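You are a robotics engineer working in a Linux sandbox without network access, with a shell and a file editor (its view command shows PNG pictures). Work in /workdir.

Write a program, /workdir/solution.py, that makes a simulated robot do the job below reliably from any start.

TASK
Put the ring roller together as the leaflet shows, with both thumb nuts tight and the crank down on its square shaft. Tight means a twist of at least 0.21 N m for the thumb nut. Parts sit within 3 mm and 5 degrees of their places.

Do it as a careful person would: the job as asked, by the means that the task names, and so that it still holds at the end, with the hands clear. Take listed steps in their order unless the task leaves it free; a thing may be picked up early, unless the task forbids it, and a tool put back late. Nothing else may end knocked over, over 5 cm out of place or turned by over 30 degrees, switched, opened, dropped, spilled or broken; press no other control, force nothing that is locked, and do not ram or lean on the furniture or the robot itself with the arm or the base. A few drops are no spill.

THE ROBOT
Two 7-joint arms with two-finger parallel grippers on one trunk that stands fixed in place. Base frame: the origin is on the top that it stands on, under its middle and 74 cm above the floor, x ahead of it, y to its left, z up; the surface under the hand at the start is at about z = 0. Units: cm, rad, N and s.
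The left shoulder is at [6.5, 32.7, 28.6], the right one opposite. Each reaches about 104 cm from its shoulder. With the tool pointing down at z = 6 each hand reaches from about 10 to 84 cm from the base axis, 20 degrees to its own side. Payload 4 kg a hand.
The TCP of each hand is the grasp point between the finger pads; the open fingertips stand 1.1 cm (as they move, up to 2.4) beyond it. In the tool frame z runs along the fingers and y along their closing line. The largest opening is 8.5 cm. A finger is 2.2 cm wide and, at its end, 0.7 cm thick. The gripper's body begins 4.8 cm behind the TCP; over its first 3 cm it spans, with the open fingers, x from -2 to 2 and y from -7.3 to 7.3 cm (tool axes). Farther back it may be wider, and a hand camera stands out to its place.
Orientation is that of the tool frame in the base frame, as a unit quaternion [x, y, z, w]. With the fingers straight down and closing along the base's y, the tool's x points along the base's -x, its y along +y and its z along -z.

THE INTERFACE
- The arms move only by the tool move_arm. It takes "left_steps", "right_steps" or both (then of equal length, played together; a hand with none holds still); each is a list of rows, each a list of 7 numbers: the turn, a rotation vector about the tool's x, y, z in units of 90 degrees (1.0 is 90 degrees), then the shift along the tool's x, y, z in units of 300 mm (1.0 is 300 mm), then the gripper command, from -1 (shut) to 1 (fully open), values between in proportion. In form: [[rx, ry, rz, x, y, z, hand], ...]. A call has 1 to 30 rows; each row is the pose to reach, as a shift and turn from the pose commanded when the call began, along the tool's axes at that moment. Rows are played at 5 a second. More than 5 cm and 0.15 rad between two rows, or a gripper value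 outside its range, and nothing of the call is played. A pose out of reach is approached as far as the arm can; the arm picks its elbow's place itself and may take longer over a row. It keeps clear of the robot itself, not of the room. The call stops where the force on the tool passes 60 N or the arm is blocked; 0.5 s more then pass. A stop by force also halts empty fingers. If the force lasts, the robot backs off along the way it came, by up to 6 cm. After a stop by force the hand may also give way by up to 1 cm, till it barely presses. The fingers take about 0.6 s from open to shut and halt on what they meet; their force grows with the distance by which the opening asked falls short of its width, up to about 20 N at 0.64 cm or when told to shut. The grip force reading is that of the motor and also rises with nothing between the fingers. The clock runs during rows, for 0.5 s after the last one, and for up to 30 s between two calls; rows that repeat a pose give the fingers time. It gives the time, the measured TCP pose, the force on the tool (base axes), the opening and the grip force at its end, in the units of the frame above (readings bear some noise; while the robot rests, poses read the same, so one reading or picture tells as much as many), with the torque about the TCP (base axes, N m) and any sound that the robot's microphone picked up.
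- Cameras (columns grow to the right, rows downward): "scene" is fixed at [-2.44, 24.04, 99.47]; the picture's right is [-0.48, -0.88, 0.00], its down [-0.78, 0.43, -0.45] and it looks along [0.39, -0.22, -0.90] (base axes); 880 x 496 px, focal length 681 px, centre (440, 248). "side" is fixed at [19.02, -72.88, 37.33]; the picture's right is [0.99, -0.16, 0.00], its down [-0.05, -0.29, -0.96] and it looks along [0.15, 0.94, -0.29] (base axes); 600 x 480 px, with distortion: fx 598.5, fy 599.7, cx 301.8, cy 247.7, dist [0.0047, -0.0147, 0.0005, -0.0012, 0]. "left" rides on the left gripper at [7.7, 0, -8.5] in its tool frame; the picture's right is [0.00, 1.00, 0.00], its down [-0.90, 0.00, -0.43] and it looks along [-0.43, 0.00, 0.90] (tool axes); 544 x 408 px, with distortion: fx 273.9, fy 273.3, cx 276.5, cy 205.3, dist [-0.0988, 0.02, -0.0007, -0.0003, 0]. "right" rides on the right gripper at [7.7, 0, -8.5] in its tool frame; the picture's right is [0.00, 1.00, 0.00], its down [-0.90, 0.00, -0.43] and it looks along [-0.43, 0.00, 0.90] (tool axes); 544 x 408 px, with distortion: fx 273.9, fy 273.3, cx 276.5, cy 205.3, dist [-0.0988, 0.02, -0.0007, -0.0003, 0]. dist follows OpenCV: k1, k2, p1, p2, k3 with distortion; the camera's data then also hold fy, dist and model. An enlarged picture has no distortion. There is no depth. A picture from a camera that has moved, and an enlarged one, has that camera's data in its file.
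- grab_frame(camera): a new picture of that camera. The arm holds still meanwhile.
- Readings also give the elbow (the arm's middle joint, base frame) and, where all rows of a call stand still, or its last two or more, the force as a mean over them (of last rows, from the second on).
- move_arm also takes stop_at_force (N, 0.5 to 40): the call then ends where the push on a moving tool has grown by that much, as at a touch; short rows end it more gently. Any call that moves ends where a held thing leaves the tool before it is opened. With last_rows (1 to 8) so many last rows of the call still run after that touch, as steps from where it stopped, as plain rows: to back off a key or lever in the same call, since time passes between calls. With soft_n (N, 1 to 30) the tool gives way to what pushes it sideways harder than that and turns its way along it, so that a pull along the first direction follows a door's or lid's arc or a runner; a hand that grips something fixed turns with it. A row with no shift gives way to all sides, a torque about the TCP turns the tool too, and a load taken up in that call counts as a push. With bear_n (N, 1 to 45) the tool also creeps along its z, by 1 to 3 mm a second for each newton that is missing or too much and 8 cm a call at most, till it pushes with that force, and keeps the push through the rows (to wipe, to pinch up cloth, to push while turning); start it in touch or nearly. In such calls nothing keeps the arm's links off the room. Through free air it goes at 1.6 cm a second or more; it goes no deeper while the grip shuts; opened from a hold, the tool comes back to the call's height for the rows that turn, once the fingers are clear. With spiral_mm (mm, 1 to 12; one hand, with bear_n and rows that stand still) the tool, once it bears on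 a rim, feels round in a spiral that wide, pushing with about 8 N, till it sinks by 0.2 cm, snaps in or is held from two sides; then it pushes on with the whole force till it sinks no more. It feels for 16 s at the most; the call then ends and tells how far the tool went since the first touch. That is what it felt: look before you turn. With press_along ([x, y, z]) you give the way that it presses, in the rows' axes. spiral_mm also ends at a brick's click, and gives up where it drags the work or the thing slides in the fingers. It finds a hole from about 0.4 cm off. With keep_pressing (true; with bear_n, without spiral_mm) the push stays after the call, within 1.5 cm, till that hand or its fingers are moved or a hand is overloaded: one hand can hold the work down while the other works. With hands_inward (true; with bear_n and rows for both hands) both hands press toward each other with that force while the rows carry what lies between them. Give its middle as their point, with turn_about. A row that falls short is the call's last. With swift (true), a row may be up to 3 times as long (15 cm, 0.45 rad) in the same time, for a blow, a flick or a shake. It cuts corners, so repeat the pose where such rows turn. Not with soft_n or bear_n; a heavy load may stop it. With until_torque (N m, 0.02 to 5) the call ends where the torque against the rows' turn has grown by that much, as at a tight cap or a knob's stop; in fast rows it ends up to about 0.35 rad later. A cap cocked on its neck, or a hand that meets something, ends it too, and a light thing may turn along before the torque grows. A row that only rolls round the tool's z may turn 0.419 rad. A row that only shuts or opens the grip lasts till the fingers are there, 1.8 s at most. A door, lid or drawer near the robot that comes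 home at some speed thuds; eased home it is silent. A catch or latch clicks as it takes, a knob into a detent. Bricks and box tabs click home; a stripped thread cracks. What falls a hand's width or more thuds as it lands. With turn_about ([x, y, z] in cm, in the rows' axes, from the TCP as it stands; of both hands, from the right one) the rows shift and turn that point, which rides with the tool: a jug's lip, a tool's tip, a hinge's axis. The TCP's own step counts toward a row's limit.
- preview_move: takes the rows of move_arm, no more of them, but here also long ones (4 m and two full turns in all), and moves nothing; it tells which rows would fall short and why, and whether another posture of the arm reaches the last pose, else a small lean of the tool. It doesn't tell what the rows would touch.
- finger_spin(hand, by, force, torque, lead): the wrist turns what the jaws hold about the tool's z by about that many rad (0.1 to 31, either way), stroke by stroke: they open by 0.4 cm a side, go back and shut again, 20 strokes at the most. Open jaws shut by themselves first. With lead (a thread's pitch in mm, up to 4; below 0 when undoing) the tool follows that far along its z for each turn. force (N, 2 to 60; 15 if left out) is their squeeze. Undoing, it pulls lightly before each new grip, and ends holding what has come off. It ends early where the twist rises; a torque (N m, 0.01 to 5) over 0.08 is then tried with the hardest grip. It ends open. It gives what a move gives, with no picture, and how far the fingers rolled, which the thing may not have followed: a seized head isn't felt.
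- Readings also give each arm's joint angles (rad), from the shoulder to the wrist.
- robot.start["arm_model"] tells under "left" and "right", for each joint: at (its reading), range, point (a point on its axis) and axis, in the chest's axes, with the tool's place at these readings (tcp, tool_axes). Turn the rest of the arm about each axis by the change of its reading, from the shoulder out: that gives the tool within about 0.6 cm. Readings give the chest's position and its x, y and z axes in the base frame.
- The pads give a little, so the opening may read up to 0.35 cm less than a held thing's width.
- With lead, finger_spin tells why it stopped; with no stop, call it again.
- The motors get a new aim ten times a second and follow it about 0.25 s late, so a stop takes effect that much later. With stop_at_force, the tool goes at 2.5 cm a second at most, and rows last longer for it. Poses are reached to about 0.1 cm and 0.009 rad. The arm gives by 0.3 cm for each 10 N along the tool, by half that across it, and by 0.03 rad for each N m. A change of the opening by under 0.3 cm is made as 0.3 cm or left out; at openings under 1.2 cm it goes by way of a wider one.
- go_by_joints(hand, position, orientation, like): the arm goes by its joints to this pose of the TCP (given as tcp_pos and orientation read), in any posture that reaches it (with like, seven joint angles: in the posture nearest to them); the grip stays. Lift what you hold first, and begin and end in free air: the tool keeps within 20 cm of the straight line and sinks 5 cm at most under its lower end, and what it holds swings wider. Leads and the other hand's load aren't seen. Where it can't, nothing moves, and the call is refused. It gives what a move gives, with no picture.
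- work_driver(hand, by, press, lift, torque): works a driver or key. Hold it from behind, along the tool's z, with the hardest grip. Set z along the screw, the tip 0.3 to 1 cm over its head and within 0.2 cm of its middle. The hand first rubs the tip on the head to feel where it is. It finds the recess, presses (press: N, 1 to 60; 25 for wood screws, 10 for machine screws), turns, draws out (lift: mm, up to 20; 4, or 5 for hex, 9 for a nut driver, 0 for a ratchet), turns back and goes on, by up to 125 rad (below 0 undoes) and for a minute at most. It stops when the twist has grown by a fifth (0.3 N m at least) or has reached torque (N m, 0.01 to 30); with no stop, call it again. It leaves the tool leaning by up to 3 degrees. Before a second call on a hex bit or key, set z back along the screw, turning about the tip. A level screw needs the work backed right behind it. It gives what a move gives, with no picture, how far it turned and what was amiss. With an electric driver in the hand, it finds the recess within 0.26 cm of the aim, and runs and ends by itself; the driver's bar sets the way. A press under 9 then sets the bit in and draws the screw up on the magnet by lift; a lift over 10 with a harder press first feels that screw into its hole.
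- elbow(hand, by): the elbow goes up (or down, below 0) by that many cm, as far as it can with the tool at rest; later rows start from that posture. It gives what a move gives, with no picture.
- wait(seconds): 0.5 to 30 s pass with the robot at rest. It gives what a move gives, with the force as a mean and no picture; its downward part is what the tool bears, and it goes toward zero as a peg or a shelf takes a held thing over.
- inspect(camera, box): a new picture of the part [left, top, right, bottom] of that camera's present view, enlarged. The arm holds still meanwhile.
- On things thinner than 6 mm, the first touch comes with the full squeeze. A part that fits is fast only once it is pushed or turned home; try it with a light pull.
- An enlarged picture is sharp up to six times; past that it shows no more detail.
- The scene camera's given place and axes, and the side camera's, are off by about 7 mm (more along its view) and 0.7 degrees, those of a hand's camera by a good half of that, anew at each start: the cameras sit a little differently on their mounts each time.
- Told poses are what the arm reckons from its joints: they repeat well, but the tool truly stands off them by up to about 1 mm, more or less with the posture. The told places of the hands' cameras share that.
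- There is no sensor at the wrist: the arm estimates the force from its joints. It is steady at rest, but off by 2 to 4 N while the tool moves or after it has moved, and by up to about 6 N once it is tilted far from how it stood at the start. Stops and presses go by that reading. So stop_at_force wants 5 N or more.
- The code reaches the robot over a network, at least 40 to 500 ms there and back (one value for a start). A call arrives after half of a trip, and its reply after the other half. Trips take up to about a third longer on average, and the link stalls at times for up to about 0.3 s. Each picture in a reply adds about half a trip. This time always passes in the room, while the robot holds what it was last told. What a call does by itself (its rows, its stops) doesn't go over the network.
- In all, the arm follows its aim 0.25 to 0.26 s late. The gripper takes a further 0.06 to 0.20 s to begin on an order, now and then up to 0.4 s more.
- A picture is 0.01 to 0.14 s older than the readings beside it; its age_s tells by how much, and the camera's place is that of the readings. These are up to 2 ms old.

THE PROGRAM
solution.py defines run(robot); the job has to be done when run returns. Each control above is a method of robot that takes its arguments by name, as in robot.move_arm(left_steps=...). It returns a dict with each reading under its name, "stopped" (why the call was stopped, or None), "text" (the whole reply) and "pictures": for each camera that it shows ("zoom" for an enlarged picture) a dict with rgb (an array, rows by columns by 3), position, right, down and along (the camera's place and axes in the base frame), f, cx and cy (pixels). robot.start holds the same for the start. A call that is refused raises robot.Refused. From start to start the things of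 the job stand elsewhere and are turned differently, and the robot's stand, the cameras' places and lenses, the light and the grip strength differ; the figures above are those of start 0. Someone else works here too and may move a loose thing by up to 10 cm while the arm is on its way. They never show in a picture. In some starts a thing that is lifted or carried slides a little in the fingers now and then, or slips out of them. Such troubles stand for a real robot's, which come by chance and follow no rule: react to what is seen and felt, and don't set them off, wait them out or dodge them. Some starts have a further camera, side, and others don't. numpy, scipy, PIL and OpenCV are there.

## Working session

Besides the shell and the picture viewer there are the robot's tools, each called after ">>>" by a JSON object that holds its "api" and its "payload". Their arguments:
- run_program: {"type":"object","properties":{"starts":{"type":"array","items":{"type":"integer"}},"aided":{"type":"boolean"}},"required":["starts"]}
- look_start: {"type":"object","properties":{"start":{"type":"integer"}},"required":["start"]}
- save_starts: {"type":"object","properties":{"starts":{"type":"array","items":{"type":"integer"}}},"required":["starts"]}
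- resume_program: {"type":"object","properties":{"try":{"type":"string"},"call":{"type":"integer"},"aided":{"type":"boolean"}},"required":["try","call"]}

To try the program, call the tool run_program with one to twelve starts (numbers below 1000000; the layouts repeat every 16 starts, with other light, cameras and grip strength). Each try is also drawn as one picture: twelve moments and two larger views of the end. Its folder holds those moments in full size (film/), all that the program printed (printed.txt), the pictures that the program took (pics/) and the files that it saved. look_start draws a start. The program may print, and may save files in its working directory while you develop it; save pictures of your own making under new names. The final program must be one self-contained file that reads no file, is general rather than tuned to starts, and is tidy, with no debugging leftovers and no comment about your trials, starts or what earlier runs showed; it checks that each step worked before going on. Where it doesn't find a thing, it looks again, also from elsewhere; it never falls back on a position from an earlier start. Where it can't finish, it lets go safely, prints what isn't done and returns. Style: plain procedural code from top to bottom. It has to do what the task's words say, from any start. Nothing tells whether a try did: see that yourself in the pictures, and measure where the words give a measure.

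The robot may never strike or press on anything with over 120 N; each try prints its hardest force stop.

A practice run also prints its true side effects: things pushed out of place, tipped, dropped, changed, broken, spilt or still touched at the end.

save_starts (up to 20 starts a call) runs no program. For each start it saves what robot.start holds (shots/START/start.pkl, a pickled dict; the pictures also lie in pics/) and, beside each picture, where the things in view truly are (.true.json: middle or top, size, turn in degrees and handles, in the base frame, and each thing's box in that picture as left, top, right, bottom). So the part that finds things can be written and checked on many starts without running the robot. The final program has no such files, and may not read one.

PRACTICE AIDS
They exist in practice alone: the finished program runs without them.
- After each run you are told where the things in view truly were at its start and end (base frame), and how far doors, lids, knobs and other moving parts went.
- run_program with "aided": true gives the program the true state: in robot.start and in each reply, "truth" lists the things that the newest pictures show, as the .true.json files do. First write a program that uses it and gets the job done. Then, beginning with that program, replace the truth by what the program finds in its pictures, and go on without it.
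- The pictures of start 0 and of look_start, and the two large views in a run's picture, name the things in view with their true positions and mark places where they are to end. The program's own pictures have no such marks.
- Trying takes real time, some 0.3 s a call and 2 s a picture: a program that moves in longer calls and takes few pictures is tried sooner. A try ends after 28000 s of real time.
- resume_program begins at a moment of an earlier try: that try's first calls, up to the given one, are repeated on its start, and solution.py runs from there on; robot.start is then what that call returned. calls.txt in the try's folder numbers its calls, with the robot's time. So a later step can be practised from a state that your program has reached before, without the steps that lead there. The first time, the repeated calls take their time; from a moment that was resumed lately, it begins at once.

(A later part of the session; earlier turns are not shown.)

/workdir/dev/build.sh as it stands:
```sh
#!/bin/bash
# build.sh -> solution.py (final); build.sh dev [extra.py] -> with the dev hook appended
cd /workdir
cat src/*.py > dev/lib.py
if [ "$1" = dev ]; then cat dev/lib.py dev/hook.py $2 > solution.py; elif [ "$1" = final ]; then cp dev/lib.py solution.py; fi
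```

>>> {"api": "run_program", "payload": {"starts": [725,734], "aided": true}}

```text
start 725: the program ran to its end; ended at 783 s after 344 calls; force stops 0; side effects: none; picture: runs/050_start725/film.png
truly, at the start (base frame, cm): bronze bush middle [20.7, 9.5, 1.8], turned -74.0 degrees; grooved roller middle [11.4, 44.9, 1.5], turned -75.0 degrees; bronze bush middle [14.7, 20.4, 1.8], turned -138.0 degrees; grooved roller middle [30.1, 33.7, 1.5], turned 14.0 degrees; knurled drive roller middle [40.9, -20.1, 4.5], turned 169.0 degrees; bridge plate middle [17.8, -5.1, 0.5], turned 8.0 degrees; crank middle [35.9, 22.9, 3.8], turned 147.0 degrees; thumb nut middle [27.9, 51.3, 0.8], turned -173.0 degrees; thumb nut middle [26.7, 42.1, 0.8], turned -28.0 degrees; leaflet middle [60.7, 6.0, 13.3], turned -84.0 degrees; crank rest middle [40.5, -7.5, 1.8], turned -90.0 degrees; rolled steel ring middle [63.9, 62.9, 2.4], turned -79.0 degrees; rolled steel ring middle [64.0, 63.0, 0.8], turned -90.0 degrees; roller rest middle [27.5, -19.0, 1.1], turned -90.0 degrees
truly, at the end (base frame, cm): bronze bush middle [28.2, 20.5, 3.8], turned -94.0 degrees; grooved roller middle [28.1, 11.5, 3.8], turned 180.0 degrees; bronze bush middle [28.2, 11.6, 3.8], turned -161.0 degrees; grooved roller middle [28.2, 20.5, 3.8], turned 45.0 degrees; knurled drive roller middle [34.6, 16.0, 5.0], turned 179.0 degrees; bridge plate middle [31.5, 16.0, 6.0], turned -90.0 degrees; crank middle [34.4, 11.0, 10.3], turned -91.0 degrees; thumb nut middle [28.2, 20.5, 7.2], turned -105.0 degrees; thumb nut middle [28.2, 11.5, 7.2], turned -21.0 degrees
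step 0 bush call 44 clock 83.6
step 1 bush call 77 clock 156.2
step 2 roller call 93 clock 180.4
step 3 roller call 108 clock 203.5
step 4 drive call 125 clock 233.7
step 5 bridge call 140 clock 254.0
step 6 nut call 155 clock 275.5
step 7 nut call 236 clock 505.6
step 8 crank call 324 clock 741.7
The ring roller is put together.
clock 782.9 real 2055

start 734: the program ran to its end; ended at 674 s after 333 calls; force stops 0; side effects: none; picture: runs/050_start734/film.png
truly, at the start (base frame, cm): bronze bush middle [37.8, -52.6, 1.8], turned 75.0 degrees; grooved roller middle [22.9, -45.1, 1.5], turned 81.0 degrees; bronze bush middle [19.2, -9.0, 1.8], turned -14.0 degrees; grooved roller middle [25.4, -59.1, 1.5], turned -52.0 degrees; knurled drive roller middle [6.9, -21.6, 4.5], turned 15.0 degrees; bridge plate middle [36.1, -16.3, 0.5], turned 162.0 degrees; crank middle [49.5, -26.1, 2.9], turned -35.0 degrees; thumb nut middle [12.8, -55.7, 0.8], turned -72.0 degrees; thumb nut middle [34.1, -37.2, 0.8], turned -66.0 degrees
truly, at the end (base frame, cm): bronze bush middle [21.8, -30.5, 3.8], turned 121.0 degrees; grooved roller middle [21.7, -30.4, 3.8], turned 80.0 degrees; bronze bush middle [21.8, -21.5, 3.8], turned -15.0 degrees; grooved roller middle [21.8, -21.5, 3.8], turned 36.0 degrees; knurled drive roller middle [15.4, -26.0, 5.0], turned 0.0 degrees; bridge plate middle [18.4, -26.0, 6.0], turned 90.0 degrees; crank middle [15.4, -21.0, 10.5], turned 90.0 degrees; thumb nut middle [21.8, -30.5, 7.2], turned 139.0 degrees; thumb nut middle [21.8, -21.5, 7.2], turned -35.0 degrees
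step 0 bush call 30 clock 60.5
step 1 bush call 45 clock 88.1
step 2 roller call 61 clock 114.6
step 3 roller call 76 clock 137.9
step 4 drive call 129 clock 229.8
step 5 bridge call 144 clock 249.6
step 6 nut call 159 clock 271.5
step 7 nut call 239 clock 454.6
step 8 crank call 311 clock 621.0
The ring roller is put together.
clock 674.0 real 1517
```

```bash
cd /workdir; for d in runs/050_*; do echo $d; grep -h "finger_spin\|<tighten>\|<confirm>.*nut\|best_plan> .* crank\|<turn_crank" $d/log.txt | sed -E "s/\{'hand': '[a-z]+', 'by': 3.0, 'lead': 1.5, //; s/the twist at the wrist rose to the torque asked for/ROSE/g" | cut -c1-200; done
```

```text
runs/050_start725
[ 400.6] #208 finger_spin left 0 'torque': 0.42} p [28.19, 20.43, 9.09] w 4.51 F [0.3, -0.1, 0.7] Mz 0.14 q [-0.   0.4 -0.6  2.4  0.5  0.5  0.9]  fingers rolled: 3.002 | strokes: 2
[ 416.2] #212 finger_spin left 0 'torque': 0.42} p [28.25, 20.58, 9.16] w 4.51 F [-0.4, 0.1, -0.7] Mz -0.06 q [-0.   0.4 -0.6  2.4  0.5  0.5  1. ]  fingers rolled: 3.002 | strokes: 2
[ 431.7] #216 finger_spin left 0 'torque': 0.42} p [28.33, 20.54, 9.13] w 4.51 F [-0.5, -1.7, 0.1] Mz 0.19 q [ 0.   0.4 -0.6  2.4  0.4  0.5  1. ]  fingers rolled: 3.002 | strokes: 2
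[ 447.3] #220 finger_spin left 0 'torque': 0.42} p [28.26, 20.61, 9.22] w 4.51 F [1.6, -1.2, 0.1] Mz 0.03 q [ 0.   0.4 -0.6  2.4  0.4  0.5  1. ]  fingers rolled: 3.002 | strokes: 2
[ 462.3] #224 finger_spin left 0 'torque': 0.38} p [28.21, 20.47, 9.28] w 4.51 F [-0.5, -0.3, 0.1] Mz 0.05 q [ 0.   0.4 -0.6  2.4  0.4  0.5  1. ]  fingers rolled: 3.002 | strokes: 2
[ 486.6] #228 finger_spin left 0 'torque': 0.34} p [28.1, 20.72, 9.16] w 4.51 F [-0.2, -0.2, 0.8] Mz 0.12 q [ 0.2  0.3 -0.4  2.4  0.3  0.4  0.6]  fingers rolled: 3.002 | strokes: 3
[ 503.2] #232 finger_spin left 0 'torque': 0.3} p [28.16, 20.43, 9.25] w 4.51 F [-0.1, 0.3, 0.9] Mz 0.21 q [ 0.7  0.3  0.2  2.4 -0.2  0.4 -1.3] ROSE fingers rolled: 0.0 | strokes: 2 | stopped: 
[ 503.2]   <tighten> cpu 0.3 True
[ 505.6]   <confirm> cpu 0.2 (True, 'nut[28.07 20.61  7.25] t0 h-15 q0.82 s1.00')
[ 638.8] #300 finger_spin left 0 'torque': 0.42} p [28.22, 11.49, 9.16] w 4.56 F [0.8, -1.2, 0.1] Mz -0.08 q [ 0.7  0.4 -0.1  2.2  0.1  0.5  1.4]  fingers rolled: 3.002 | strokes: 2
[ 654.4] #304 finger_spin left 0 'torque': 0.42} p [28.13, 11.47, 9.18] w 4.51 F [-0.5, -1.0, 0.4] Mz 0.05 q [ 0.4  0.4 -0.5  2.2  0.4  0.5  1.1]  fingers rolled: 3.002 | strokes: 2
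[ 669.9] #308 finger_spin left 0 'torque': 0.42} p [28.19, 11.49, 9.08] w 4.61 F [-0.2, -1.7, 0.9] Mz 0.16 q [ 0.4  0.4 -0.4  2.2  0.3  0.5  1.2]  fingers rolled: 3.002 | strokes: 2
[ 684.5] #312 finger_spin left 0 'torque': 0.42} p [28.35, 11.59, 9.05] w 4.61 F [0.2, -0.6, 0.7] Mz 0.0 q [ 0.4  0.4 -0.4  2.2  0.3  0.5  1.2]  fingers rolled: 3.002 | strokes: 2
[ 701.5] #316 finger_spin left 0 'torque': 0.38} p [28.16, 11.36, 9.02] w 4.61 F [0.2, -1.8, 1.1] Mz 0.19 q [ 0.4  0.4 -0.5  2.2  0.4  0.5  1.1]  fingers rolled: 3.002 | strokes: 2
[ 739.2] #320 finger_spin left 0 'torque': 0.34} p [28.2, 11.53, 8.89] w 4.61 F [-0.3, 0.0, 0.6] Mz 0.23 q [ 1.   0.4  0.3  2.3 -0.2  0.5  0.4] ROSE fingers rolled: 1.449 | strokes: 5 | stopped: 
[ 739.2]   <tighten> cpu 0.3 True
[ 741.7]   <confirm> cpu 0.2 (True, 'nut[28.04 11.61  7.25] t0 h-72 q0.85 s1.00')
[ 744.0]   <best_plan> cpu 0.0 crank left c1.4 open3.8 w1.8 g[4.   0.   4.01] tilt 0/0 goal[34.45 16.09  6.55] t0 h-91
[ 744.0]   <best_plan> cpu 0.0 crank right c2.2 open3.8 w1.8 g[4.   0.   4.01] tilt 0/0 goal[34.45 16.09  6.55] t0 h-90
[ 744.0]   <best_plan> cpu 0.1 crank left c9.4 open4.3 w2.3 g[10.08 -0.6   7.03] tilt 30/30 goal[34.45 16.09  6.55] t0 h-91
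[ 744.0]   <best_plan> cpu 0.0 crank left c1.4 open3.8 w1.8 g[4.   0.   4.01] tilt 0/0 goal[34.45 16.09  6.55] t0 h-91
[ 744.0]   <best_plan> cpu 0.0 crank right c2.2 open3.8 w1.8 g[4.   0.   4.01] tilt 0/0 goal[34.45 16.09  6.55] t0 h-90
[ 744.0]   <best_plan> cpu 0.1 crank left c9.4 open4.3 w2.3 g[10.08 -0.6   7.03] tilt 30/30 goal[34.45 16.09  6.55] t0 h-91
[ 747.9]   <best_plan> cpu 0.0 crank left c1.5 open3.8 w1.8 g[4.   0.   4.01] tilt 0/0 goal[34.45 16.09  6.55] t0 h-91
[ 747.9]   <best_plan> cpu 0.0 crank right c2.2 open3.8 w1.8 g[4.   0.   4.01] tilt 0/0 goal[34.45 16.09  6.55] t0 h-90
[ 747.9]   <best_plan> cpu 0.1 crank left c9.2 open4.3 w2.3 g[10.08 -0.6   7.03] tilt 30/30 goal[34.45 16.09  6.55] t0 h-91
[ 774.3]   <best_plan> cpu 0.0 crank right c1.4 open3.8 w1.8 g[5.   0.   4.01] tilt 0/0 goal[34.45 16.09  6.55] t0 h-90
[ 774.3]   <turn_crank> cpu 0.0 True
runs/050_start734
[ 452.2] #235 finger_spin left 0 'torque': 0.42} p [21.72, -30.44, 9.02] w 4.55 F [-0.8, 0.4, -1.7] Mz -0.04 q [ 1.5  1.   0.5  0.9 -0.4  1.3  0.4] ROSE fingers rolled: 2.356 | strokes: 3 | stopped: 
[ 452.2]   <tighten> cpu 0.1 True
[ 454.6]   <confirm> cpu 0.2 (True, 'nut[ 21.65 -30.38   7.25] t0 h121 q0.90 s1.00')
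[ 602.1] #303 finger_spin left 0 'torque': 0.42} p [21.69, -21.53, 8.98] w 4.44 F [-1.3, -0.3, -1.4] Mz -0.07 q [ 1.2  0.8 -0.1  1.3  0.1  1.   0.6]  fingers rolled: 3.002 | strokes: 4
[ 618.2] #307 finger_spin left 0 'torque': 0.42} p [21.72, -21.52, 8.99] w 4.49 F [-1.3, -0.1, -1.3] Mz -0.01 q [ 1.7  1.   0.9  1.4 -0.8  1.2 -0.9] ROSE fingers rolled: 0.035 | strokes: 2 | stopped: 
[ 618.2]   <tighten> cpu 0.1 True
[ 621.0]   <confirm> cpu 0.2 (True, 'nut[ 21.66 -21.38   7.25] t0 h-43 q0.88 s1.00')
[ 623.4]   <best_plan> cpu 0.0 crank left c1.4 open3.8 w1.8 g[5.   0.   4.01] tilt 0/0 goal[ 15.26 -25.88   6.55] t0 h90
[ 623.4]   <best_plan> cpu 0.0 crank right c7.8 open3.8 w1.8 g[ 6.44 -0.    4.45] tilt 29/15 goal[ 15.26 -25.88   6.55] t0 h90
[ 623.4]   <best_plan> cpu 0.0 crank left c1.4 open3.8 w1.8 g[5.   0.   4.01] tilt 0/0 goal[ 15.26 -25.88   6.55] t0 h90
[ 623.4]   <best_plan> cpu 0.0 crank right c7.8 open3.8 w1.8 g[ 6.44 -0.    4.45] tilt 29/15 goal[ 15.26 -25.88   6.55] t0 h90
[ 640.9]   <best_plan> cpu 0.0 crank left c2.0 open3.8 w1.8 g[5.   0.   4.01] tilt 0/0 goal[ 15.26 -25.88   6.55] t0 h90
[ 640.9]   <best_plan> cpu 0.0 crank right c7.1 open3.8 w1.8 g[ 6.44 -0.    4.45] tilt 29/15 goal[ 15.26 -25.88   6.55] t0 h90
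[ 663.7]   <best_plan> cpu 0.0 crank left c1.5 open3.8 w1.8 g[5.   0.   4.01] tilt 0/0 goal[ 15.26 -25.88   6.55] t0 h90
[ 663.7]   <turn_crank> cpu 0.0 True
```

```bash
cd /workdir && echo '{"resume":"050_start734/w_159.pkl","doubt":1}' > dev/cfg.json; ls runs/050_start734/*.pkl | tr '\n' ' '; uptime
```

```text
runs/050_start734/rec.pkl runs/050_start734/w_129.pkl runs/050_start734/w_144.pkl runs/050_start734/w_159.pkl runs/050_start734/w_239.pkl runs/050_start734/w_30.pkl runs/050_start734/w_311.pkl runs/050_start734/w_45.pkl runs/050_start734/w_61.pkl runs/050_start734/w_76.pkl runs/050_start734/world.pkl  18:16:56 up 15:53,  0 users,  load average: 0.02, 0.06, 0.07
```

>>> {"api": "resume_program", "payload": {"try": "050_start734", "call": 159, "aided": true}}

```text
start 734: the program ran to its end; ended at 828 s after 201 calls; force stops 0; side effects: none; picture: runs/051_start734/film.png
truly, at the start (base frame, cm): bronze bush middle [37.8, -52.6, 1.8], turned 75.0 degrees; grooved roller middle [22.9, -45.1, 1.5], turned 81.0 degrees; bronze bush middle [19.2, -9.0, 1.8], turned -14.0 degrees; grooved roller middle [25.4, -59.1, 1.5], turned -52.0 degrees; knurled drive roller middle [6.9, -21.6, 4.5], turned 15.0 degrees; bridge plate middle [36.1, -16.3, 0.5], turned 162.0 degrees; crank middle [49.5, -26.1, 2.9], turned -35.0 degrees; thumb nut middle [12.8, -55.7, 0.8], turned -72.0 degrees; thumb nut middle [34.1, -37.2, 0.8], turned -66.0 degrees
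truly, at the end (base frame, cm): bronze bush middle [21.8, -30.5, 3.8], turned 121.0 degrees; grooved roller middle [21.7, -30.4, 3.8], turned 80.0 degrees; bronze bush middle [21.8, -21.5, 3.8], turned -15.0 degrees; grooved roller middle [21.8, -21.5, 3.8], turned 36.0 degrees; knurled drive roller middle [15.4, -26.0, 5.0], turned 0.0 degrees; bridge plate middle [18.4, -26.0, 6.0], turned 90.0 degrees; crank middle [15.3, -21.0, 10.5], turned 90.0 degrees; thumb nut middle [21.8, -30.5, 7.2], turned 80.0 degrees; thumb nut middle [21.8, -21.5, 7.2], turned -37.0 degrees
step 6 nut call 159 clock None
step 7 nut call 239 clock 458.1
step 8 crank call 338 clock 773.5
The ring roller is put together.
clock 827.4 real 1066
```

```bash
cd /workdir; for d in runs/051_*; do echo $d; grep -h "finger_spin\|<tighten>\|<confirm>\|!!!\|best_plan> .* nut\|<turn_crank\|shun\|STEP\|set_aside\|<pick" $d/log.txt | sed -E "s/\{'hand': '[a-z]+', 'by': 3.0, 'lead': 1.5, //; s/the twist at the wrist rose to the torque asked for/ROSE/g; s/F \[.*q \[[^]]*\]//" | cut -c1-150; done
```

```text
runs/051_start734
[   0.0] === STEP 6 nut after call 159
[   0.0]   <best_plan> cpu 0.4 nut right c5.8 open5.0 w3.0 g[-0.   -0.54  3.13] tilt 15/15 goal[ 36. -14.   0.] t0 h120
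[   0.0]   <best_plan> cpu 0.3 nut right c5.8 open5.0 w3.0 g[-0.   -0.54  3.13] tilt 15/15 goal[ 36. -14.   0.] t0 h120
[ 282.6]   <best_plan> cpu 0.3 nut right c5.1 open5.0 w3.0 g[-0.   -0.54  3.13] tilt 15/15 goal[ 36. -14.   0.] t0 h120
[ 289.0]   <pick> cpu 1.5 True
[ 289.0]   <best_plan> cpu 0.0 nut right c4.1 open8.5 w3.0 g[-0.   -0.54  3.13] tilt 15/15 goal[ 36. -14.   0.] t0 h120
[ 299.4]   <set_aside> cpu 2.8 True
[ 299.4]   <best_plan> cpu 0.0 nut left c1.3 open5.0 w3.0 g[-0.    0.    2.55] tilt 0/0 goal[ 21.65 -30.38   6.5 ] t0 h75
[ 299.4]   <best_plan> cpu 0.0 nut left c1.3 open5.0 w3.0 g[-0.    0.    2.55] tilt 0/0 goal[ 21.65 -30.38   6.5 ] t0 h75
[ 311.3]   <best_plan> cpu 0.0 nut left c0.2 open5.0 w3.0 g[-0.    0.    2.55] tilt 0/0 goal[ 21.65 -30.38   6.5 ] t0 h75
[ 317.6]   <pick> cpu 1.3 True
[ 421.7] !!! DOUBT
[ 424.4]   <confirm> cpu 0.2 (True, 'nut[ 21.65 -30.38   7.25] t0 h72 q0.87 s1.00')
[ 424.4]   <best_plan> cpu 0.0 nut left c0.2 open5.0 w3.0 g[-0.    0.    2.55] tilt 0/0 goal[ 21.65 -30.38   6.5 ] t0 h75
[ 424.4]   <best_plan> cpu 0.0 nut left c0.2 open5.0 w3.0 g[-0.    0.    2.55] tilt 0/0 goal[ 21.65 -30.38   6.5 ] t0 h75
[ 427.4]   <best_plan> cpu 0.0 nut left c0.8 open4.4 w3.0 g[-0.    0.    2.55] tilt 0/0 goal[ 21.65 -30.38   6.5 ] t0 h75
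[ 433.2]   <pick> cpu 0.4 True
[ 455.3] #235 finger_spin left 0 'torque': 0.42} p [21.72, -30.45, 9.05] w 4.55  ROSE fingers rolled: 2.391 | strokes: 3 | stopped: 
[ 455.3]   <tighten> cpu 0.1 True
[ 458.1]   <confirm> cpu 0.2 (True, 'nut[ 21.65 -30.38   7.25] t0 h75 q0.90 s1.00')
[ 458.1] === STEP 7 nut after call 239
[ 458.1]   <best_plan> cpu 0.3 nut left c3.9 open5.0 w3.0 g[-0.14  0.52  3.13] tilt 15/15 goal[ 36. -14.   0.] t0 h-30
[ 458.1]   <best_plan> cpu 0.3 nut left c3.9 open5.0 w3.0 g[-0.14  0.52  3.13] tilt 15/15 goal[ 36. -14.   0.] t0 h-30
[ 461.7]   <best_plan> cpu 0.3 nut left c3.8 open5.0 w3.0 g[-0.14  0.52  3.13] tilt 15/15 goal[ 36. -14.   0.] t0 h-30
[ 467.4]   <pick> cpu 1.3 True
[ 467.4]   <best_plan> cpu 0.0 nut left c2.8 open8.5 w3.0 g[-0.14  0.52  3.13] tilt 15/15 goal[ 36. -14.   0.] t0 h-30
[ 475.2]   <set_aside> cpu 2.4 True
[ 475.2]   <best_plan> cpu 0.0 nut left c0.2 open5.0 w3.0 g[-0.   -0.    2.55] tilt 0/0 goal[ 21.66 -21.38   6.5 ] t0 h-45
[ 475.2]   <best_plan> cpu 0.0 nut left c0.2 open5.0 w3.0 g[-0.   -0.    2.55] tilt 0/0 goal[ 21.66 -21.38   6.5 ] t0 h-45
[ 477.6]   <best_plan> cpu 0.0 nut left c0.1 open5.0 w3.0 g[-0.   -0.    2.55] tilt 0/0 goal[ 21.66 -21.38   6.5 ] t0 h-45
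[ 483.7]   <pick> cpu 1.0 True
[ 489.8] !!! HIGH
[ 499.7]   <confirm> cpu 0.6 (False, 'nut[ 21.66 -21.38   7.25] t0 h-45 q0.68 s1.00')
[ 499.7]   <best_plan> cpu 0.0 nut left c0.2 open5.0 w3.0 g[-0.   -0.    2.55] tilt 0/0 goal[ 21.66 -21.38   6.5 ] t0 h-30
[ 499.7]   <best_plan> cpu 0.0 nut left c0.2 open5.0 w3.0 g[-0.   -0.    2.55] tilt 0/0 goal[ 21.66 -21.38   6.5 ] t0 h-30
[ 502.5]   <best_plan> cpu 0.0 nut left c0.1 open5.0 w3.0 g[-0.   -0.    2.55] tilt 0/0 goal[ 21.66 -21.38   6.5 ] t0 h-45
[ 511.0]   <pick> cpu 1.8 True
[ 532.5] #277 finger_spin left 0 'torque': 0.42} p [21.99, -21.4, 10.31] w 4.53   fingers rolled: 3.002 | strokes: 2
[ 554.2] #281 finger_spin left 0 'torque': 0.42} p [21.75, -21.49, 10.23] w 4.49   fingers rolled: 3.002 | strokes: 2
[ 575.9] #285 finger_spin left 0 'torque': 0.42} p [21.76, -21.51, 10.11] w 4.49   fingers rolled: 3.002 | strokes: 2
[ 597.7] #289 finger_spin left 0 'torque': 0.42} p [21.72, -21.48, 10.02] w 4.53   fingers rolled: 3.002 | strokes: 2
[ 619.7] #293 finger_spin left 0 'torque': 0.38} p [21.75, -21.49, 9.95] w 4.53   fingers rolled: 3.002 | strokes: 2
[ 641.0] #297 finger_spin left 0 'torque': 0.34} p [21.91, -21.43, 9.92] w 4.49   fingers rolled: 3.002 | strokes: 2
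[ 664.2] #301 finger_spin left 0 'torque': 0.3} p [21.64, -21.53, 9.93] w 4.49   fingers rolled: 3.002 | strokes: 2
[ 678.5] #305 finger_spin left 0 'torque': 0.27} p [21.8, -21.55, 9.84] w 4.53   fingers rolled: 3.002 | strokes: 2
[ 693.1] #309 finger_spin left 0 'torque': 0.25} p [21.81, -21.46, 9.75] w 4.49   fingers rolled: 3.002 | strokes: 2
[ 693.1]   <tighten> cpu 0.2 False
[ 697.9]   <confirm> cpu 0.6 (False, 'nut[ 21.66 -21.38   7.25] t0 h-45 q0.80 s1.00')
[ 697.9]   <best_plan> cpu 0.0 nut left c0.4 open5.0 w3.0 g[ 0.   -0.    2.55] tilt 0/0 goal[ 21.66 -21.38   6.5 ] t0 h-45
[ 697.9]   <best_plan> cpu 0.0 nut left c0.4 open5.0 w3.0 g[ 0.   -0.    2.55] tilt 0/0 goal[ 21.66 -21.38   6.5 ] t0 h-45
[ 702.8]   <best_plan> cpu 0.0 nut left c0.3 open5.0 w3.0 g[0.   0.   2.55] tilt 0/0 goal[ 21.66 -21.38   6.5 ] t0 h-75
[ 704.9]   <best_plan> cpu 0.0 nut left c0.2 open5.0 w3.0 g[0.   0.   2.55] tilt 0/0 goal[ 21.66 -21.38   6.5 ] t0 h-75
[ 710.3]   <pick> cpu 0.7 True
[ 722.7] #326 finger_spin left 0 'torque': 0.42} p [21.74, -21.49, 9.49] w 4.44   fingers rolled: 3.002 | strokes: 2
[ 744.0] #330 finger_spin left 0 'torque': 0.42} p [21.64, -21.51, 9.4] w 4.49   fingers rolled: 3.002 | strokes: 2
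[ 771.1] #334 finger_spin left 0 'torque': 0.42} p [21.77, -21.52, 9.44] w 4.55  ROSE fingers rolled: 1.169 | strokes: 3 | stopped: 
[ 771.1]   <tighten> cpu 0.1 True
[ 773.5]   <confirm> cpu 0.2 (True, 'nut[ 21.66 -21.38   7.25] t0 h-75 q0.89 s1.00')
[ 773.5] === STEP 8 crank after call 338
[ 802.5]   <pick> cpu 3.1 True
[ 817.1]   <confirm> cpu 0.3 (True, 'crank[ 15.25 -20.97  10.44] t0 h90 q0.67 s1.00')
[ 817.1]   <turn_crank> cpu 0.0 True
```

```bash
cd /workdir && echo '{}' > dev/cfg.json; awk 'length>120' src/*.py; dev/build.sh final; wc -l solution.py; grep -c "DEV HOOK" solution.py; python - <<'E'
import ast,re
src=open('solution.py').read(); t=ast.parse(src)
names=[n.name for n in t.body if isinstance(n,ast.FunctionDef)]+[x.id for n in t.body if isinstance(n,ast.Assign) for tg in n.targets for x in ast.walk(tg) if isinstance(x,ast.Name)]
print('unused',[n for n in names if len(re.findall(r'\b'+n+r'\b',src))<2])
print('dups',{n for n in names if names.count(n)>1})
E
diff /tmp/solution_045.py solution.py | grep -c '^[<>]'; cp solution.py /tmp/solution_052.py; rm -rf /tmp/src_052; cp -r src /tmp/src_052; ls runs | tail -3
```

```text
1805 solution.py
0
unused ['run']
dups set()
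82
050_start725
050_start734
051_start734
```

>>> {"api": "run_program", "payload": {"starts": [800,801,803,805,806,807,808,809,811,813,814,815]}}

```text
start 800: the program ran to its end; ended at 711 s after 311 calls; force stops 0; side effects: none; picture: runs/052_start800/film.png
truly, at the start (base frame, cm): bronze bush middle [38.4, 34.3, 1.8], turned 13.0 degrees; grooved roller middle [18.1, 6.7, 1.5], turned 41.0 degrees; bronze bush middle [38.5, 23.0, 1.8], turned 132.0 degrees; grooved roller middle [26.6, 23.5, 1.5], turned 37.0 degrees; knurled drive roller middle [17.9, -2.4, 2.5], turned 85.0 degrees; bridge plate middle [14.1, -14.9, 0.5], turned 9.0 degrees; crank middle [41.8, -17.6, 5.1], turned -112.0 degrees; thumb nut middle [35.0, 43.5, 0.8], turned -82.0 degrees; thumb nut middle [18.0, 15.1, 0.8], turned 177.0 degrees; crank rest middle [40.2, -14.0, 1.8], turned -58.0 degrees; leaflet middle [60.5, 13.5, 13.3], turned -82.0 degrees; roller rest middle [27.5, -29.0, 1.1], turned -90.0 degrees; rolled steel ring middle [63.9, 52.9, 2.4], turned -79.0 degrees
truly, at the end (base frame, cm): bronze bush middle [28.2, 10.5, 3.8], turned -48.0 degrees; grooved roller middle [28.3, 1.5, 3.8], turned 21.0 degrees; bronze bush middle [28.2, 1.5, 3.8], turned 73.0 degrees; grooved roller middle [28.3, 10.5, 3.8], turned 38.0 degrees; knurled drive roller middle [34.6, 6.0, 5.0], turned 91.0 degrees; bridge plate middle [31.5, 6.0, 6.0], turned -90.0 degrees; crank middle [34.8, 0.9, 10.3], turned -89.0 degrees; thumb nut middle [28.2, 1.5, 7.2], turned -122.0 degrees; thumb nut middle [28.2, 10.5, 7.2], turned -116.0 degrees
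The ring roller is put together.

start 801: the program ran to its end; ended at 674 s after 291 calls; force stops 0; side effects: none; picture: runs/052_start801/film.png
truly, at the start (base frame, cm): bronze bush middle [12.6, 25.6, 1.8], turned -37.0 degrees; grooved roller middle [44.8, -0.6, 1.5], turned -71.0 degrees; bronze bush middle [39.5, 17.1, 1.8], turned -179.0 degrees; grooved roller middle [16.7, 9.9, 1.5], turned -127.0 degrees; knurled drive roller middle [16.2, -7.5, 4.5], turned -45.0 degrees; bridge plate middle [18.8, -24.8, 0.5], turned -66.0 degrees; crank middle [38.2, -18.7, 3.0], turned 153.0 degrees; thumb nut middle [45.8, 20.8, 0.8], turned -92.0 degrees; thumb nut middle [34.3, 14.6, 0.8], turned 94.0 degrees; leaflet middle [62.8, -3.3, 13.3], turned -90.0 degrees; crank rest middle [35.7, -26.2, 1.8], turned -96.0 degrees; roller rest middle [27.5, -39.0, 1.1], turned -90.0 degrees; rolled steel ring middle [63.9, 42.9, 2.4], turned -79.0 degrees; rolled steel ring middle [64.0, 43.0, 0.8], turned -90.0 degrees
truly, at the end (base frame, cm): bronze bush middle [28.2, 0.5, 3.7], turned -39.0 degrees; grooved roller middle [28.2, 0.5, 3.8], turned -71.0 degrees; bronze bush middle [28.2, -8.4, 3.8], turned 149.0 degrees; grooved roller middle [28.2, -8.4, 3.8], turned -128.0 degrees; knurled drive roller middle [34.6, -4.0, 5.0], turned 0.0 degrees; bridge plate middle [31.5, -4.0, 6.0], turned -90.0 degrees; crank middle [34.7, -9.1, 10.4], turned -90.0 degrees; thumb nut middle [28.2, -8.5, 7.2], turned -62.0 degrees; thumb nut middle [28.2, 0.5, 7.2], turned 149.0 degrees; roller rest middle [27.5, -39.0, 1.1], turned -90.0 degrees
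The ring roller is put together.

start 803: the program ran to its end; ended at 668 s after 311 calls; force stops 0; side effects: none; picture: runs/052_start803/film.png
truly, at the start (base frame, cm): bronze bush middle [13.2, 27.4, 1.8], turned 52.0 degrees; grooved roller middle [40.0, 15.0, 1.5], turned 144.0 degrees; bronze bush middle [48.6, 14.9, 1.8], turned -75.0 degrees; grooved roller middle [14.5, 10.0, 1.5], turned -156.0 degrees; knurled drive roller middle [41.7, -42.3, 4.5], turned -127.0 degrees; bridge plate middle [21.3, -26.5, 0.5], turned 2.0 degrees; crank middle [15.7, -18.8, 2.9], turned 53.0 degrees; thumb nut middle [43.5, 30.9, 0.8], turned -85.0 degrees; thumb nut middle [22.1, 28.1, 0.8], turned -7.0 degrees; leaflet middle [60.4, -16.2, 13.3], turned -97.0 degrees; crank rest middle [40.5, -27.5, 1.8], turned -90.0 degrees; roller rest middle [27.5, -39.0, 1.1], turned -90.0 degrees; rolled steel ring middle [63.9, 42.9, 2.4], turned -79.0 degrees
truly, at the end (base frame, cm): bronze bush middle [28.2, -8.5, 3.7], turned 102.0 degrees; grooved roller middle [28.3, -8.5, 3.8], turned 96.0 degrees; bronze bush middle [28.2, 0.5, 3.7], turned -104.0 degrees; grooved roller middle [28.2, 0.4, 3.8], turned 173.0 degrees; knurled drive roller middle [34.6, -4.1, 5.0], turned -90.0 degrees; bridge plate middle [31.5, -4.1, 6.0], turned -90.0 degrees; crank middle [34.6, -9.2, 10.3], turned -90.0 degrees; thumb nut middle [28.2, -8.5, 7.2], turned -104.0 degrees; thumb nut middle [28.2, 0.5, 7.2], turned 0.0 degrees; roller rest middle [27.5, -39.0, 1.1], turned -90.0 degrees
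The ring roller is put together.

start 805: the program ran to its end; ended at 888 s after 390 calls; force stops 0; side effects: none; picture: runs/052_start805/film.png
truly, at the start (base frame, cm): bronze bush middle [20.7, 9.5, 1.8], turned -74.0 degrees; grooved roller middle [11.5, 44.9, 1.5], turned -75.0 degrees; bronze bush middle [14.7, 20.4, 1.8], turned -138.0 degrees; grooved roller middle [30.1, 33.7, 1.5], turned 14.0 degrees; knurled drive roller middle [40.9, -20.1, 4.5], turned 169.0 degrees; bridge plate middle [17.8, -5.1, 0.5], turned 8.0 degrees; crank middle [35.9, 22.9, 3.8], turned 147.0 degrees; thumb nut middle [27.9, 51.3, 0.8], turned -173.0 degrees; thumb nut middle [26.7, 42.1, 0.8], turned -28.0 degrees; crank rest middle [40.5, -7.5, 1.8], turned -90.0 degrees; leaflet middle [60.7, 6.0, 13.3], turned -84.0 degrees; rolled steel ring middle [63.9, 62.9, 2.4], turned -79.0 degrees; rolled steel ring middle [64.0, 63.0, 0.8], turned -90.0 degrees; roller rest middle [27.5, -19.0, 1.1], turned -90.0 degrees
truly, at the end (base frame, cm): bronze bush middle [28.2, 11.5, 3.7], turned -73.0 degrees; grooved roller middle [28.2, 11.5, 3.8], turned 178.0 degrees; bronze bush middle [28.2, 20.5, 3.8], turned -149.0 degrees; grooved roller middle [28.3, 20.5, 3.8], turned 2.0 degrees; knurled drive roller middle [34.6, 15.9, 5.0], turned -179.0 degrees; bridge plate middle [31.5, 16.0, 6.0], turned -90.0 degrees; crank middle [34.7, 10.8, 10.2], turned -89.0 degrees; thumb nut middle [28.2, 20.5, 7.2], turned -104.0 degrees; thumb nut middle [28.2, 11.5, 7.2], turned 6.0 degrees
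The ring roller is put together.

start 806: the program ran to its end; ended at 695 s after 295 calls; force stops 0; side effects: none; picture: runs/052_start806/film.png
truly, at the start (base frame, cm): bronze bush middle [43.6, 0.6, 1.8], turned 133.0 degrees; grooved roller middle [5.5, 21.5, 1.5], turned -38.0 degrees; bronze bush middle [17.8, 15.0, 1.8], turned 77.0 degrees; grooved roller middle [26.2, 27.9, 1.5], turned -32.0 degrees; knurled drive roller middle [18.0, -29.3, 4.5], turned -58.0 degrees; bridge plate middle [14.6, -13.6, 0.5], turned 128.0 degrees; crank middle [41.4, -11.3, 1.3], turned 153.0 degrees; thumb nut middle [32.7, 35.7, 0.8], turned -78.0 degrees; thumb nut middle [23.8, 36.4, 0.8], turned -135.0 degrees; leaflet middle [60.9, 2.4, 13.3], turned -88.0 degrees; crank rest middle [37.1, -21.1, 1.8], turned -100.0 degrees; roller rest middle [27.5, -29.0, 1.1], turned -90.0 degrees; rolled steel ring middle [63.9, 52.9, 2.4], turned -79.0 degrees; rolled steel ring middle [64.0, 53.0, 0.8], turned -90.0 degrees
truly, at the end (base frame, cm): bronze bush middle [28.2, 10.5, 3.8], turned 145.0 degrees; grooved roller middle [28.2, 1.6, 3.8], turned -96.0 degrees; grooved roller middle [28.2, 10.4, 3.8], turned -15.0 degrees; knurled drive roller middle [34.6, 6.0, 5.0], turned -91.0 degrees; bridge plate middle [31.5, 6.0, 6.0], turned -90.0 degrees; crank middle [34.4, 0.9, 10.3], turned -91.0 degrees; thumb nut middle [28.2, 10.5, 7.2], turned -14.0 degrees; thumb nut middle [28.2, 1.5, 7.2], turned -157.0 degrees
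The ring roller is put together.

start 807: the program ran to its end; ended at 513 s after 273 calls; force stops 0; side effects: none; picture: runs/052_start807/film.png
truly, at the start (base frame, cm): bronze bush middle [14.3, -19.3, 1.8], turned 149.0 degrees; grooved roller middle [18.9, -0.5, 1.5], turned -84.0 degrees; bronze bush middle [29.9, 36.0, 1.8], turned -167.0 degrees; grooved roller middle [40.6, 28.7, 1.5], turned 138.0 degrees; knurled drive roller middle [27.5, -41.8, 2.5], turned -82.0 degrees; bridge plate middle [27.6, -23.0, 0.5], turned 137.0 degrees; crank middle [25.9, -30.6, 2.9], turned -165.0 degrees; thumb nut middle [17.1, 8.4, 0.8], turned 20.0 degrees; thumb nut middle [23.2, 11.1, 0.8], turned -58.0 degrees; leaflet middle [58.5, -1.7, 13.3], turned -78.0 degrees; grease tin middle [67.0, -46.0, 4.3], turned -102.0 degrees; crank rest middle [40.5, -27.5, 1.8], turned -90.0 degrees
truly, at the end (base frame, cm): bronze bush middle [28.2, -8.5, 3.7], turned 148.0 degrees; grooved roller middle [28.2, 0.5, 3.8], turned -71.0 degrees; bronze bush middle [28.2, 0.5, 3.8], turned 136.0 degrees; grooved roller middle [28.2, -8.4, 3.8], turned 35.0 degrees; knurled drive roller middle [34.6, -4.0, 5.0], turned 90.0 degrees; bridge plate middle [31.5, -4.0, 6.0], turned -90.0 degrees; crank middle [34.7, -9.1, 10.3], turned -90.0 degrees; thumb nut middle [28.2, -8.5, 7.2], turned 66.0 degrees; thumb nut middle [28.2, 0.5, 7.2], turned 7.0 degrees; roller rest middle [17.0, -41.5, 1.1], turned -82.0 degrees
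The ring roller is put together.

start 808: the program ran to its end; ended at 553 s after 275 calls; force stops 0; side effects: none; picture: runs/052_start808/film.png
truly, at the start (base frame, cm): bronze bush middle [34.1, 28.8, 1.8], turned 80.0 degrees; grooved roller middle [17.8, 12.7, 1.5], turned 74.0 degrees; bronze bush middle [31.2, 39.0, 1.8], turned -43.0 degrees; grooved roller middle [48.3, 46.6, 1.5], turned -175.0 degrees; knurled drive roller middle [47.2, -33.6, 4.5], turned -25.0 degrees; bridge plate middle [28.5, -14.4, 0.5], turned -105.0 degrees; crank middle [38.7, -6.3, 2.9], turned -133.0 degrees; thumb nut middle [40.3, 19.4, 0.8], turned -25.0 degrees; thumb nut middle [17.0, 36.3, 0.8], turned -106.0 degrees; leaflet middle [60.2, 1.0, 13.3], turned -99.0 degrees; crank rest middle [40.5, -17.5, 1.8], turned -90.0 degrees; rolled steel ring middle [63.9, 52.9, 2.4], turned -79.0 degrees; rolled steel ring middle [64.0, 53.0, 0.8], turned -90.0 degrees; roller rest middle [27.5, -29.0, 1.1], turned -90.0 degrees
truly, at the end (base frame, cm): bronze bush middle [28.2, 10.5, 3.8], turned 35.0 degrees; grooved roller middle [28.3, 10.4, 3.8], turned 59.0 degrees; bronze bush middle [28.2, 1.5, 3.8], turned -95.0 degrees; grooved roller middle [28.1, 1.5, 3.8], turned 152.0 degrees; knurled drive roller middle [34.6, 6.0, 5.0], turned -1.0 degrees; bridge plate middle [31.5, 6.0, 6.0], turned -90.0 degrees; crank middle [34.6, 1.0, 10.5], turned -91.0 degrees; thumb nut middle [28.2, 1.5, 7.2], turned 42.0 degrees; thumb nut middle [28.2, 10.5, 7.2], turned -32.0 degrees
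The ring roller is put together.

start 809: the program ran to its end; ended at 661 s after 272 calls; force stops 0; side effects: none; picture: runs/052_start809/film.png
truly, at the start (base frame, cm): bronze bush middle [40.6, 32.6, 1.8], turned 67.0 degrees; grooved roller middle [23.0, 39.9, 1.5], turned 133.0 degrees; bronze bush middle [39.4, 41.9, 1.8], turned 145.0 degrees; grooved roller middle [28.0, 61.2, 1.5], turned -143.0 degrees; knurled drive roller middle [13.0, -12.5, 4.5], turned -41.0 degrees; bridge plate middle [12.8, 16.1, 0.5], turned -145.0 degrees; crank middle [41.1, 28.2, 2.9], turned 162.0 degrees; thumb nut middle [19.8, 28.5, 0.8], turned 65.0 degrees; thumb nut middle [31.1, 42.7, 0.8], turned -66.0 degrees; crank rest middle [40.5, -7.5, 1.8], turned -90.0 degrees; roller rest middle [27.5, -19.0, 1.1], turned -90.0 degrees; rolled steel ring middle [63.9, 62.9, 2.4], turned -79.0 degrees; rolled steel ring middle [64.0, 63.0, 0.8], turned -90.0 degrees; leaflet middle [61.7, 25.2, 13.3], turned -86.0 degrees
truly, at the end (base frame, cm): bronze bush middle [28.2, 11.5, 3.7], turned 54.0 degrees; grooved roller middle [28.3, 20.5, 3.8], turned 149.0 degrees; bronze bush middle [28.2, 20.5, 3.8], turned 102.0 degrees; grooved roller middle [28.2, 11.5, 3.8], turned 126.0 degrees; knurled drive roller middle [34.6, 16.0, 5.0], turned 0.0 degrees; bridge plate middle [31.6, 16.0, 6.0], turned -90.0 degrees; crank middle [34.6, 10.9, 10.3], turned -90.0 degrees; thumb nut middle [28.2, 11.5, 7.2], turned 105.0 degrees; thumb nut middle [28.2, 20.5, 7.2], turned -56.0 degrees
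The ring roller is put together.

start 811: the program ran to its end; ended at 1333 s after 495 calls; force stops 0; side effects: none; picture: runs/052_start811/film.png
truly, at the start (base frame, cm): bronze bush middle [11.6, 26.4, 1.8], turned 102.0 degrees; grooved roller middle [9.4, 48.1, 1.5], turned 73.0 degrees; bronze bush middle [44.9, 20.2, 1.8], turned -54.0 degrees; grooved roller middle [32.2, 50.9, 1.5], turned 17.0 degrees; knurled drive roller middle [31.1, 7.0, 4.5], turned 17.0 degrees; bridge plate middle [16.0, 5.3, 0.5], turned 67.0 degrees; crank middle [44.5, 3.2, 3.6], turned 59.0 degrees; thumb nut middle [23.7, 63.4, 0.8], turned -105.0 degrees; thumb nut middle [46.1, 25.8, 0.8], turned -101.0 degrees; crank rest middle [42.5, 0.6, 1.8], turned -85.0 degrees; roller rest middle [27.5, -9.0, 1.1], turned -90.0 degrees; leaflet middle [64.4, 28.5, 13.3], turned -87.0 degrees; rolled steel ring middle [63.9, 72.9, 2.4], turned -79.0 degrees; grease tin middle [67.0, -16.0, 4.3], turned -102.0 degrees
truly, at the end (base frame, cm): bronze bush middle [28.2, 21.5, 3.7], turned 101.0 degrees; grooved roller middle [28.2, 30.5, 3.8], turned 2.0 degrees; bronze bush middle [28.2, 30.5, 3.7], turned -22.0 degrees; grooved roller middle [28.2, 21.5, 3.8], turned -39.0 degrees; knurled drive roller middle [34.6, 25.9, 5.0], turned 0.0 degrees; bridge plate middle [31.5, 26.0, 6.0], turned -90.0 degrees; crank middle [34.6, 20.8, 10.3], turned -90.0 degrees; thumb nut middle [28.2, 21.5, 7.2], turned -38.0 degrees; thumb nut middle [28.2, 30.5, 7.2], turned -1.0 degrees
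The ring roller is put together.

start 813: the program ran to its end; ended at 1056 s after 412 calls; force stops 0; side effects: none; picture: runs/052_start813/film.png
truly, at the start (base frame, cm): bronze bush middle [19.6, -20.9, 1.8], turned 16.0 degrees; grooved roller middle [39.6, 41.0, 1.5], turned -113.0 degrees; bronze bush middle [27.3, 16.0, 1.8], turned 84.0 degrees; grooved roller middle [19.0, 20.5, 1.5], turned 23.0 degrees; knurled drive roller middle [24.1, -27.5, 4.5], turned -71.0 degrees; bridge plate middle [15.2, -6.3, 0.5], turned -131.0 degrees; crank middle [41.5, -14.7, 1.3], turned 64.0 degrees; thumb nut middle [33.3, 31.4, 0.8], turned 63.0 degrees; thumb nut middle [35.2, 23.4, 0.8], turned 25.0 degrees; crank rest middle [40.5, -27.5, 1.8], turned -90.0 degrees; leaflet middle [57.6, -8.3, 13.3], turned -94.0 degrees; roller rest middle [27.5, -39.0, 1.1], turned -90.0 degrees; grease tin middle [67.0, -46.0, 4.3], turned -102.0 degrees
truly, at the end (base frame, cm): bronze bush middle [28.2, 0.5, 3.8], turned 16.0 degrees; grooved roller middle [28.2, 0.5, 3.8], turned -127.0 degrees; bronze bush middle [28.2, -8.5, 3.7], turned 86.0 degrees; grooved roller middle [28.2, -8.5, 3.8], turned -37.0 degrees; knurled drive roller middle [34.6, -4.0, 5.0], turned 90.0 degrees; bridge plate middle [31.6, -4.0, 6.0], turned -91.0 degrees; crank middle [34.6, -9.1, 10.3], turned -90.0 degrees; thumb nut middle [28.2, -8.5, 7.2], turned 146.0 degrees; thumb nut middle [28.2, 0.5, 7.2], turned 117.0 degrees; roller rest middle [27.5, -39.0, 1.1], turned -90.0 degrees
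The ring roller is put together.

start 814: the program ran to its end; ended at 579 s after 302 calls; force stops 0; side effects: none; picture: runs/052_start814/film.png
truly, at the start (base frame, cm): bronze bush middle [37.8, -52.6, 1.8], turned 75.0 degrees; grooved roller middle [22.9, -45.1, 1.5], turned 81.0 degrees; bronze bush middle [19.2, -9.0, 1.8], turned -14.0 degrees; grooved roller middle [25.4, -59.1, 1.5], turned -52.0 degrees; knurled drive roller middle [6.9, -21.6, 4.5], turned 15.0 degrees; bridge plate middle [36.1, -16.3, 0.5], turned 162.0 degrees; crank middle [49.5, -26.1, 2.9], turned -35.0 degrees; thumb nut middle [12.8, -55.7, 0.8], turned -72.0 degrees; thumb nut middle [34.1, -37.2, 0.8], turned -66.0 degrees
truly, at the end (base frame, cm): bronze bush middle [21.8, -21.5, 3.8], turned 135.0 degrees; grooved roller middle [21.8, -30.6, 3.8], turned 95.0 degrees; bronze bush middle [21.8, -30.5, 3.8], turned -26.0 degrees; grooved roller middle [21.8, -21.5, 3.8], turned 23.0 degrees; knurled drive roller middle [15.4, -26.0, 5.0], turned 1.0 degrees; bridge plate middle [18.5, -26.0, 6.0], turned 90.0 degrees; crank middle [15.4, -21.0, 10.5], turned 91.0 degrees; thumb nut middle [21.8, -30.5, 7.2], turned 103.0 degrees; thumb nut middle [21.8, -21.5, 7.2], turned -4.0 degrees
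The ring roller is put together.

start 815: the program ran to its end; ended at 659 s after 286 calls; force stops 0; side effects: none; picture: runs/052_start815/film.png
truly, at the start (base frame, cm): bronze bush middle [36.1, 30.6, 1.8], turned 102.0 degrees; grooved roller middle [55.1, 43.8, 1.5], turned 4.0 degrees; bronze bush middle [22.2, 28.8, 1.8], turned 29.0 degrees; grooved roller middle [43.0, 38.3, 1.5], turned 148.0 degrees; knurled drive roller middle [30.7, -30.5, 2.5], turned 14.0 degrees; bridge plate middle [17.1, -4.0, 0.5], turned 113.0 degrees; crank middle [22.4, -1.0, 3.5], turned -12.0 degrees; thumb nut middle [26.0, 50.4, 0.8], turned 82.0 degrees; thumb nut middle [46.2, 12.3, 0.8], turned 60.0 degrees; rolled steel ring middle [63.9, 62.9, 2.4], turned -79.0 degrees; rolled steel ring middle [64.0, 63.0, 0.8], turned -90.0 degrees; crank rest middle [40.5, -7.5, 1.8], turned -90.0 degrees; leaflet middle [61.3, 16.2, 13.3], turned -86.0 degrees; roller rest middle [27.5, -21.2, 1.1], turned -76.0 degrees; grease tin middle [67.0, -26.0, 4.3], turned -102.0 degrees
truly, at the end (base frame, cm): bronze bush middle [28.1, 11.5, 3.8], turned 39.0 degrees; grooved roller middle [28.1, 11.6, 3.8], turned -90.0 degrees; bronze bush middle [28.2, 20.5, 3.8], turned 29.0 degrees; grooved roller middle [28.2, 20.5, 3.8], turned 104.0 degrees; knurled drive roller middle [34.6, 16.0, 5.0], turned 179.0 degrees; bridge plate middle [31.6, 16.0, 6.0], turned -90.0 degrees; crank middle [34.5, 10.9, 10.3], turned -91.0 degrees; thumb nut middle [28.2, 20.5, 7.2], turned 103.0 degrees; thumb nut middle [28.2, 11.5, 7.2], turned 142.0 degrees
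The ring roller is put together.
```

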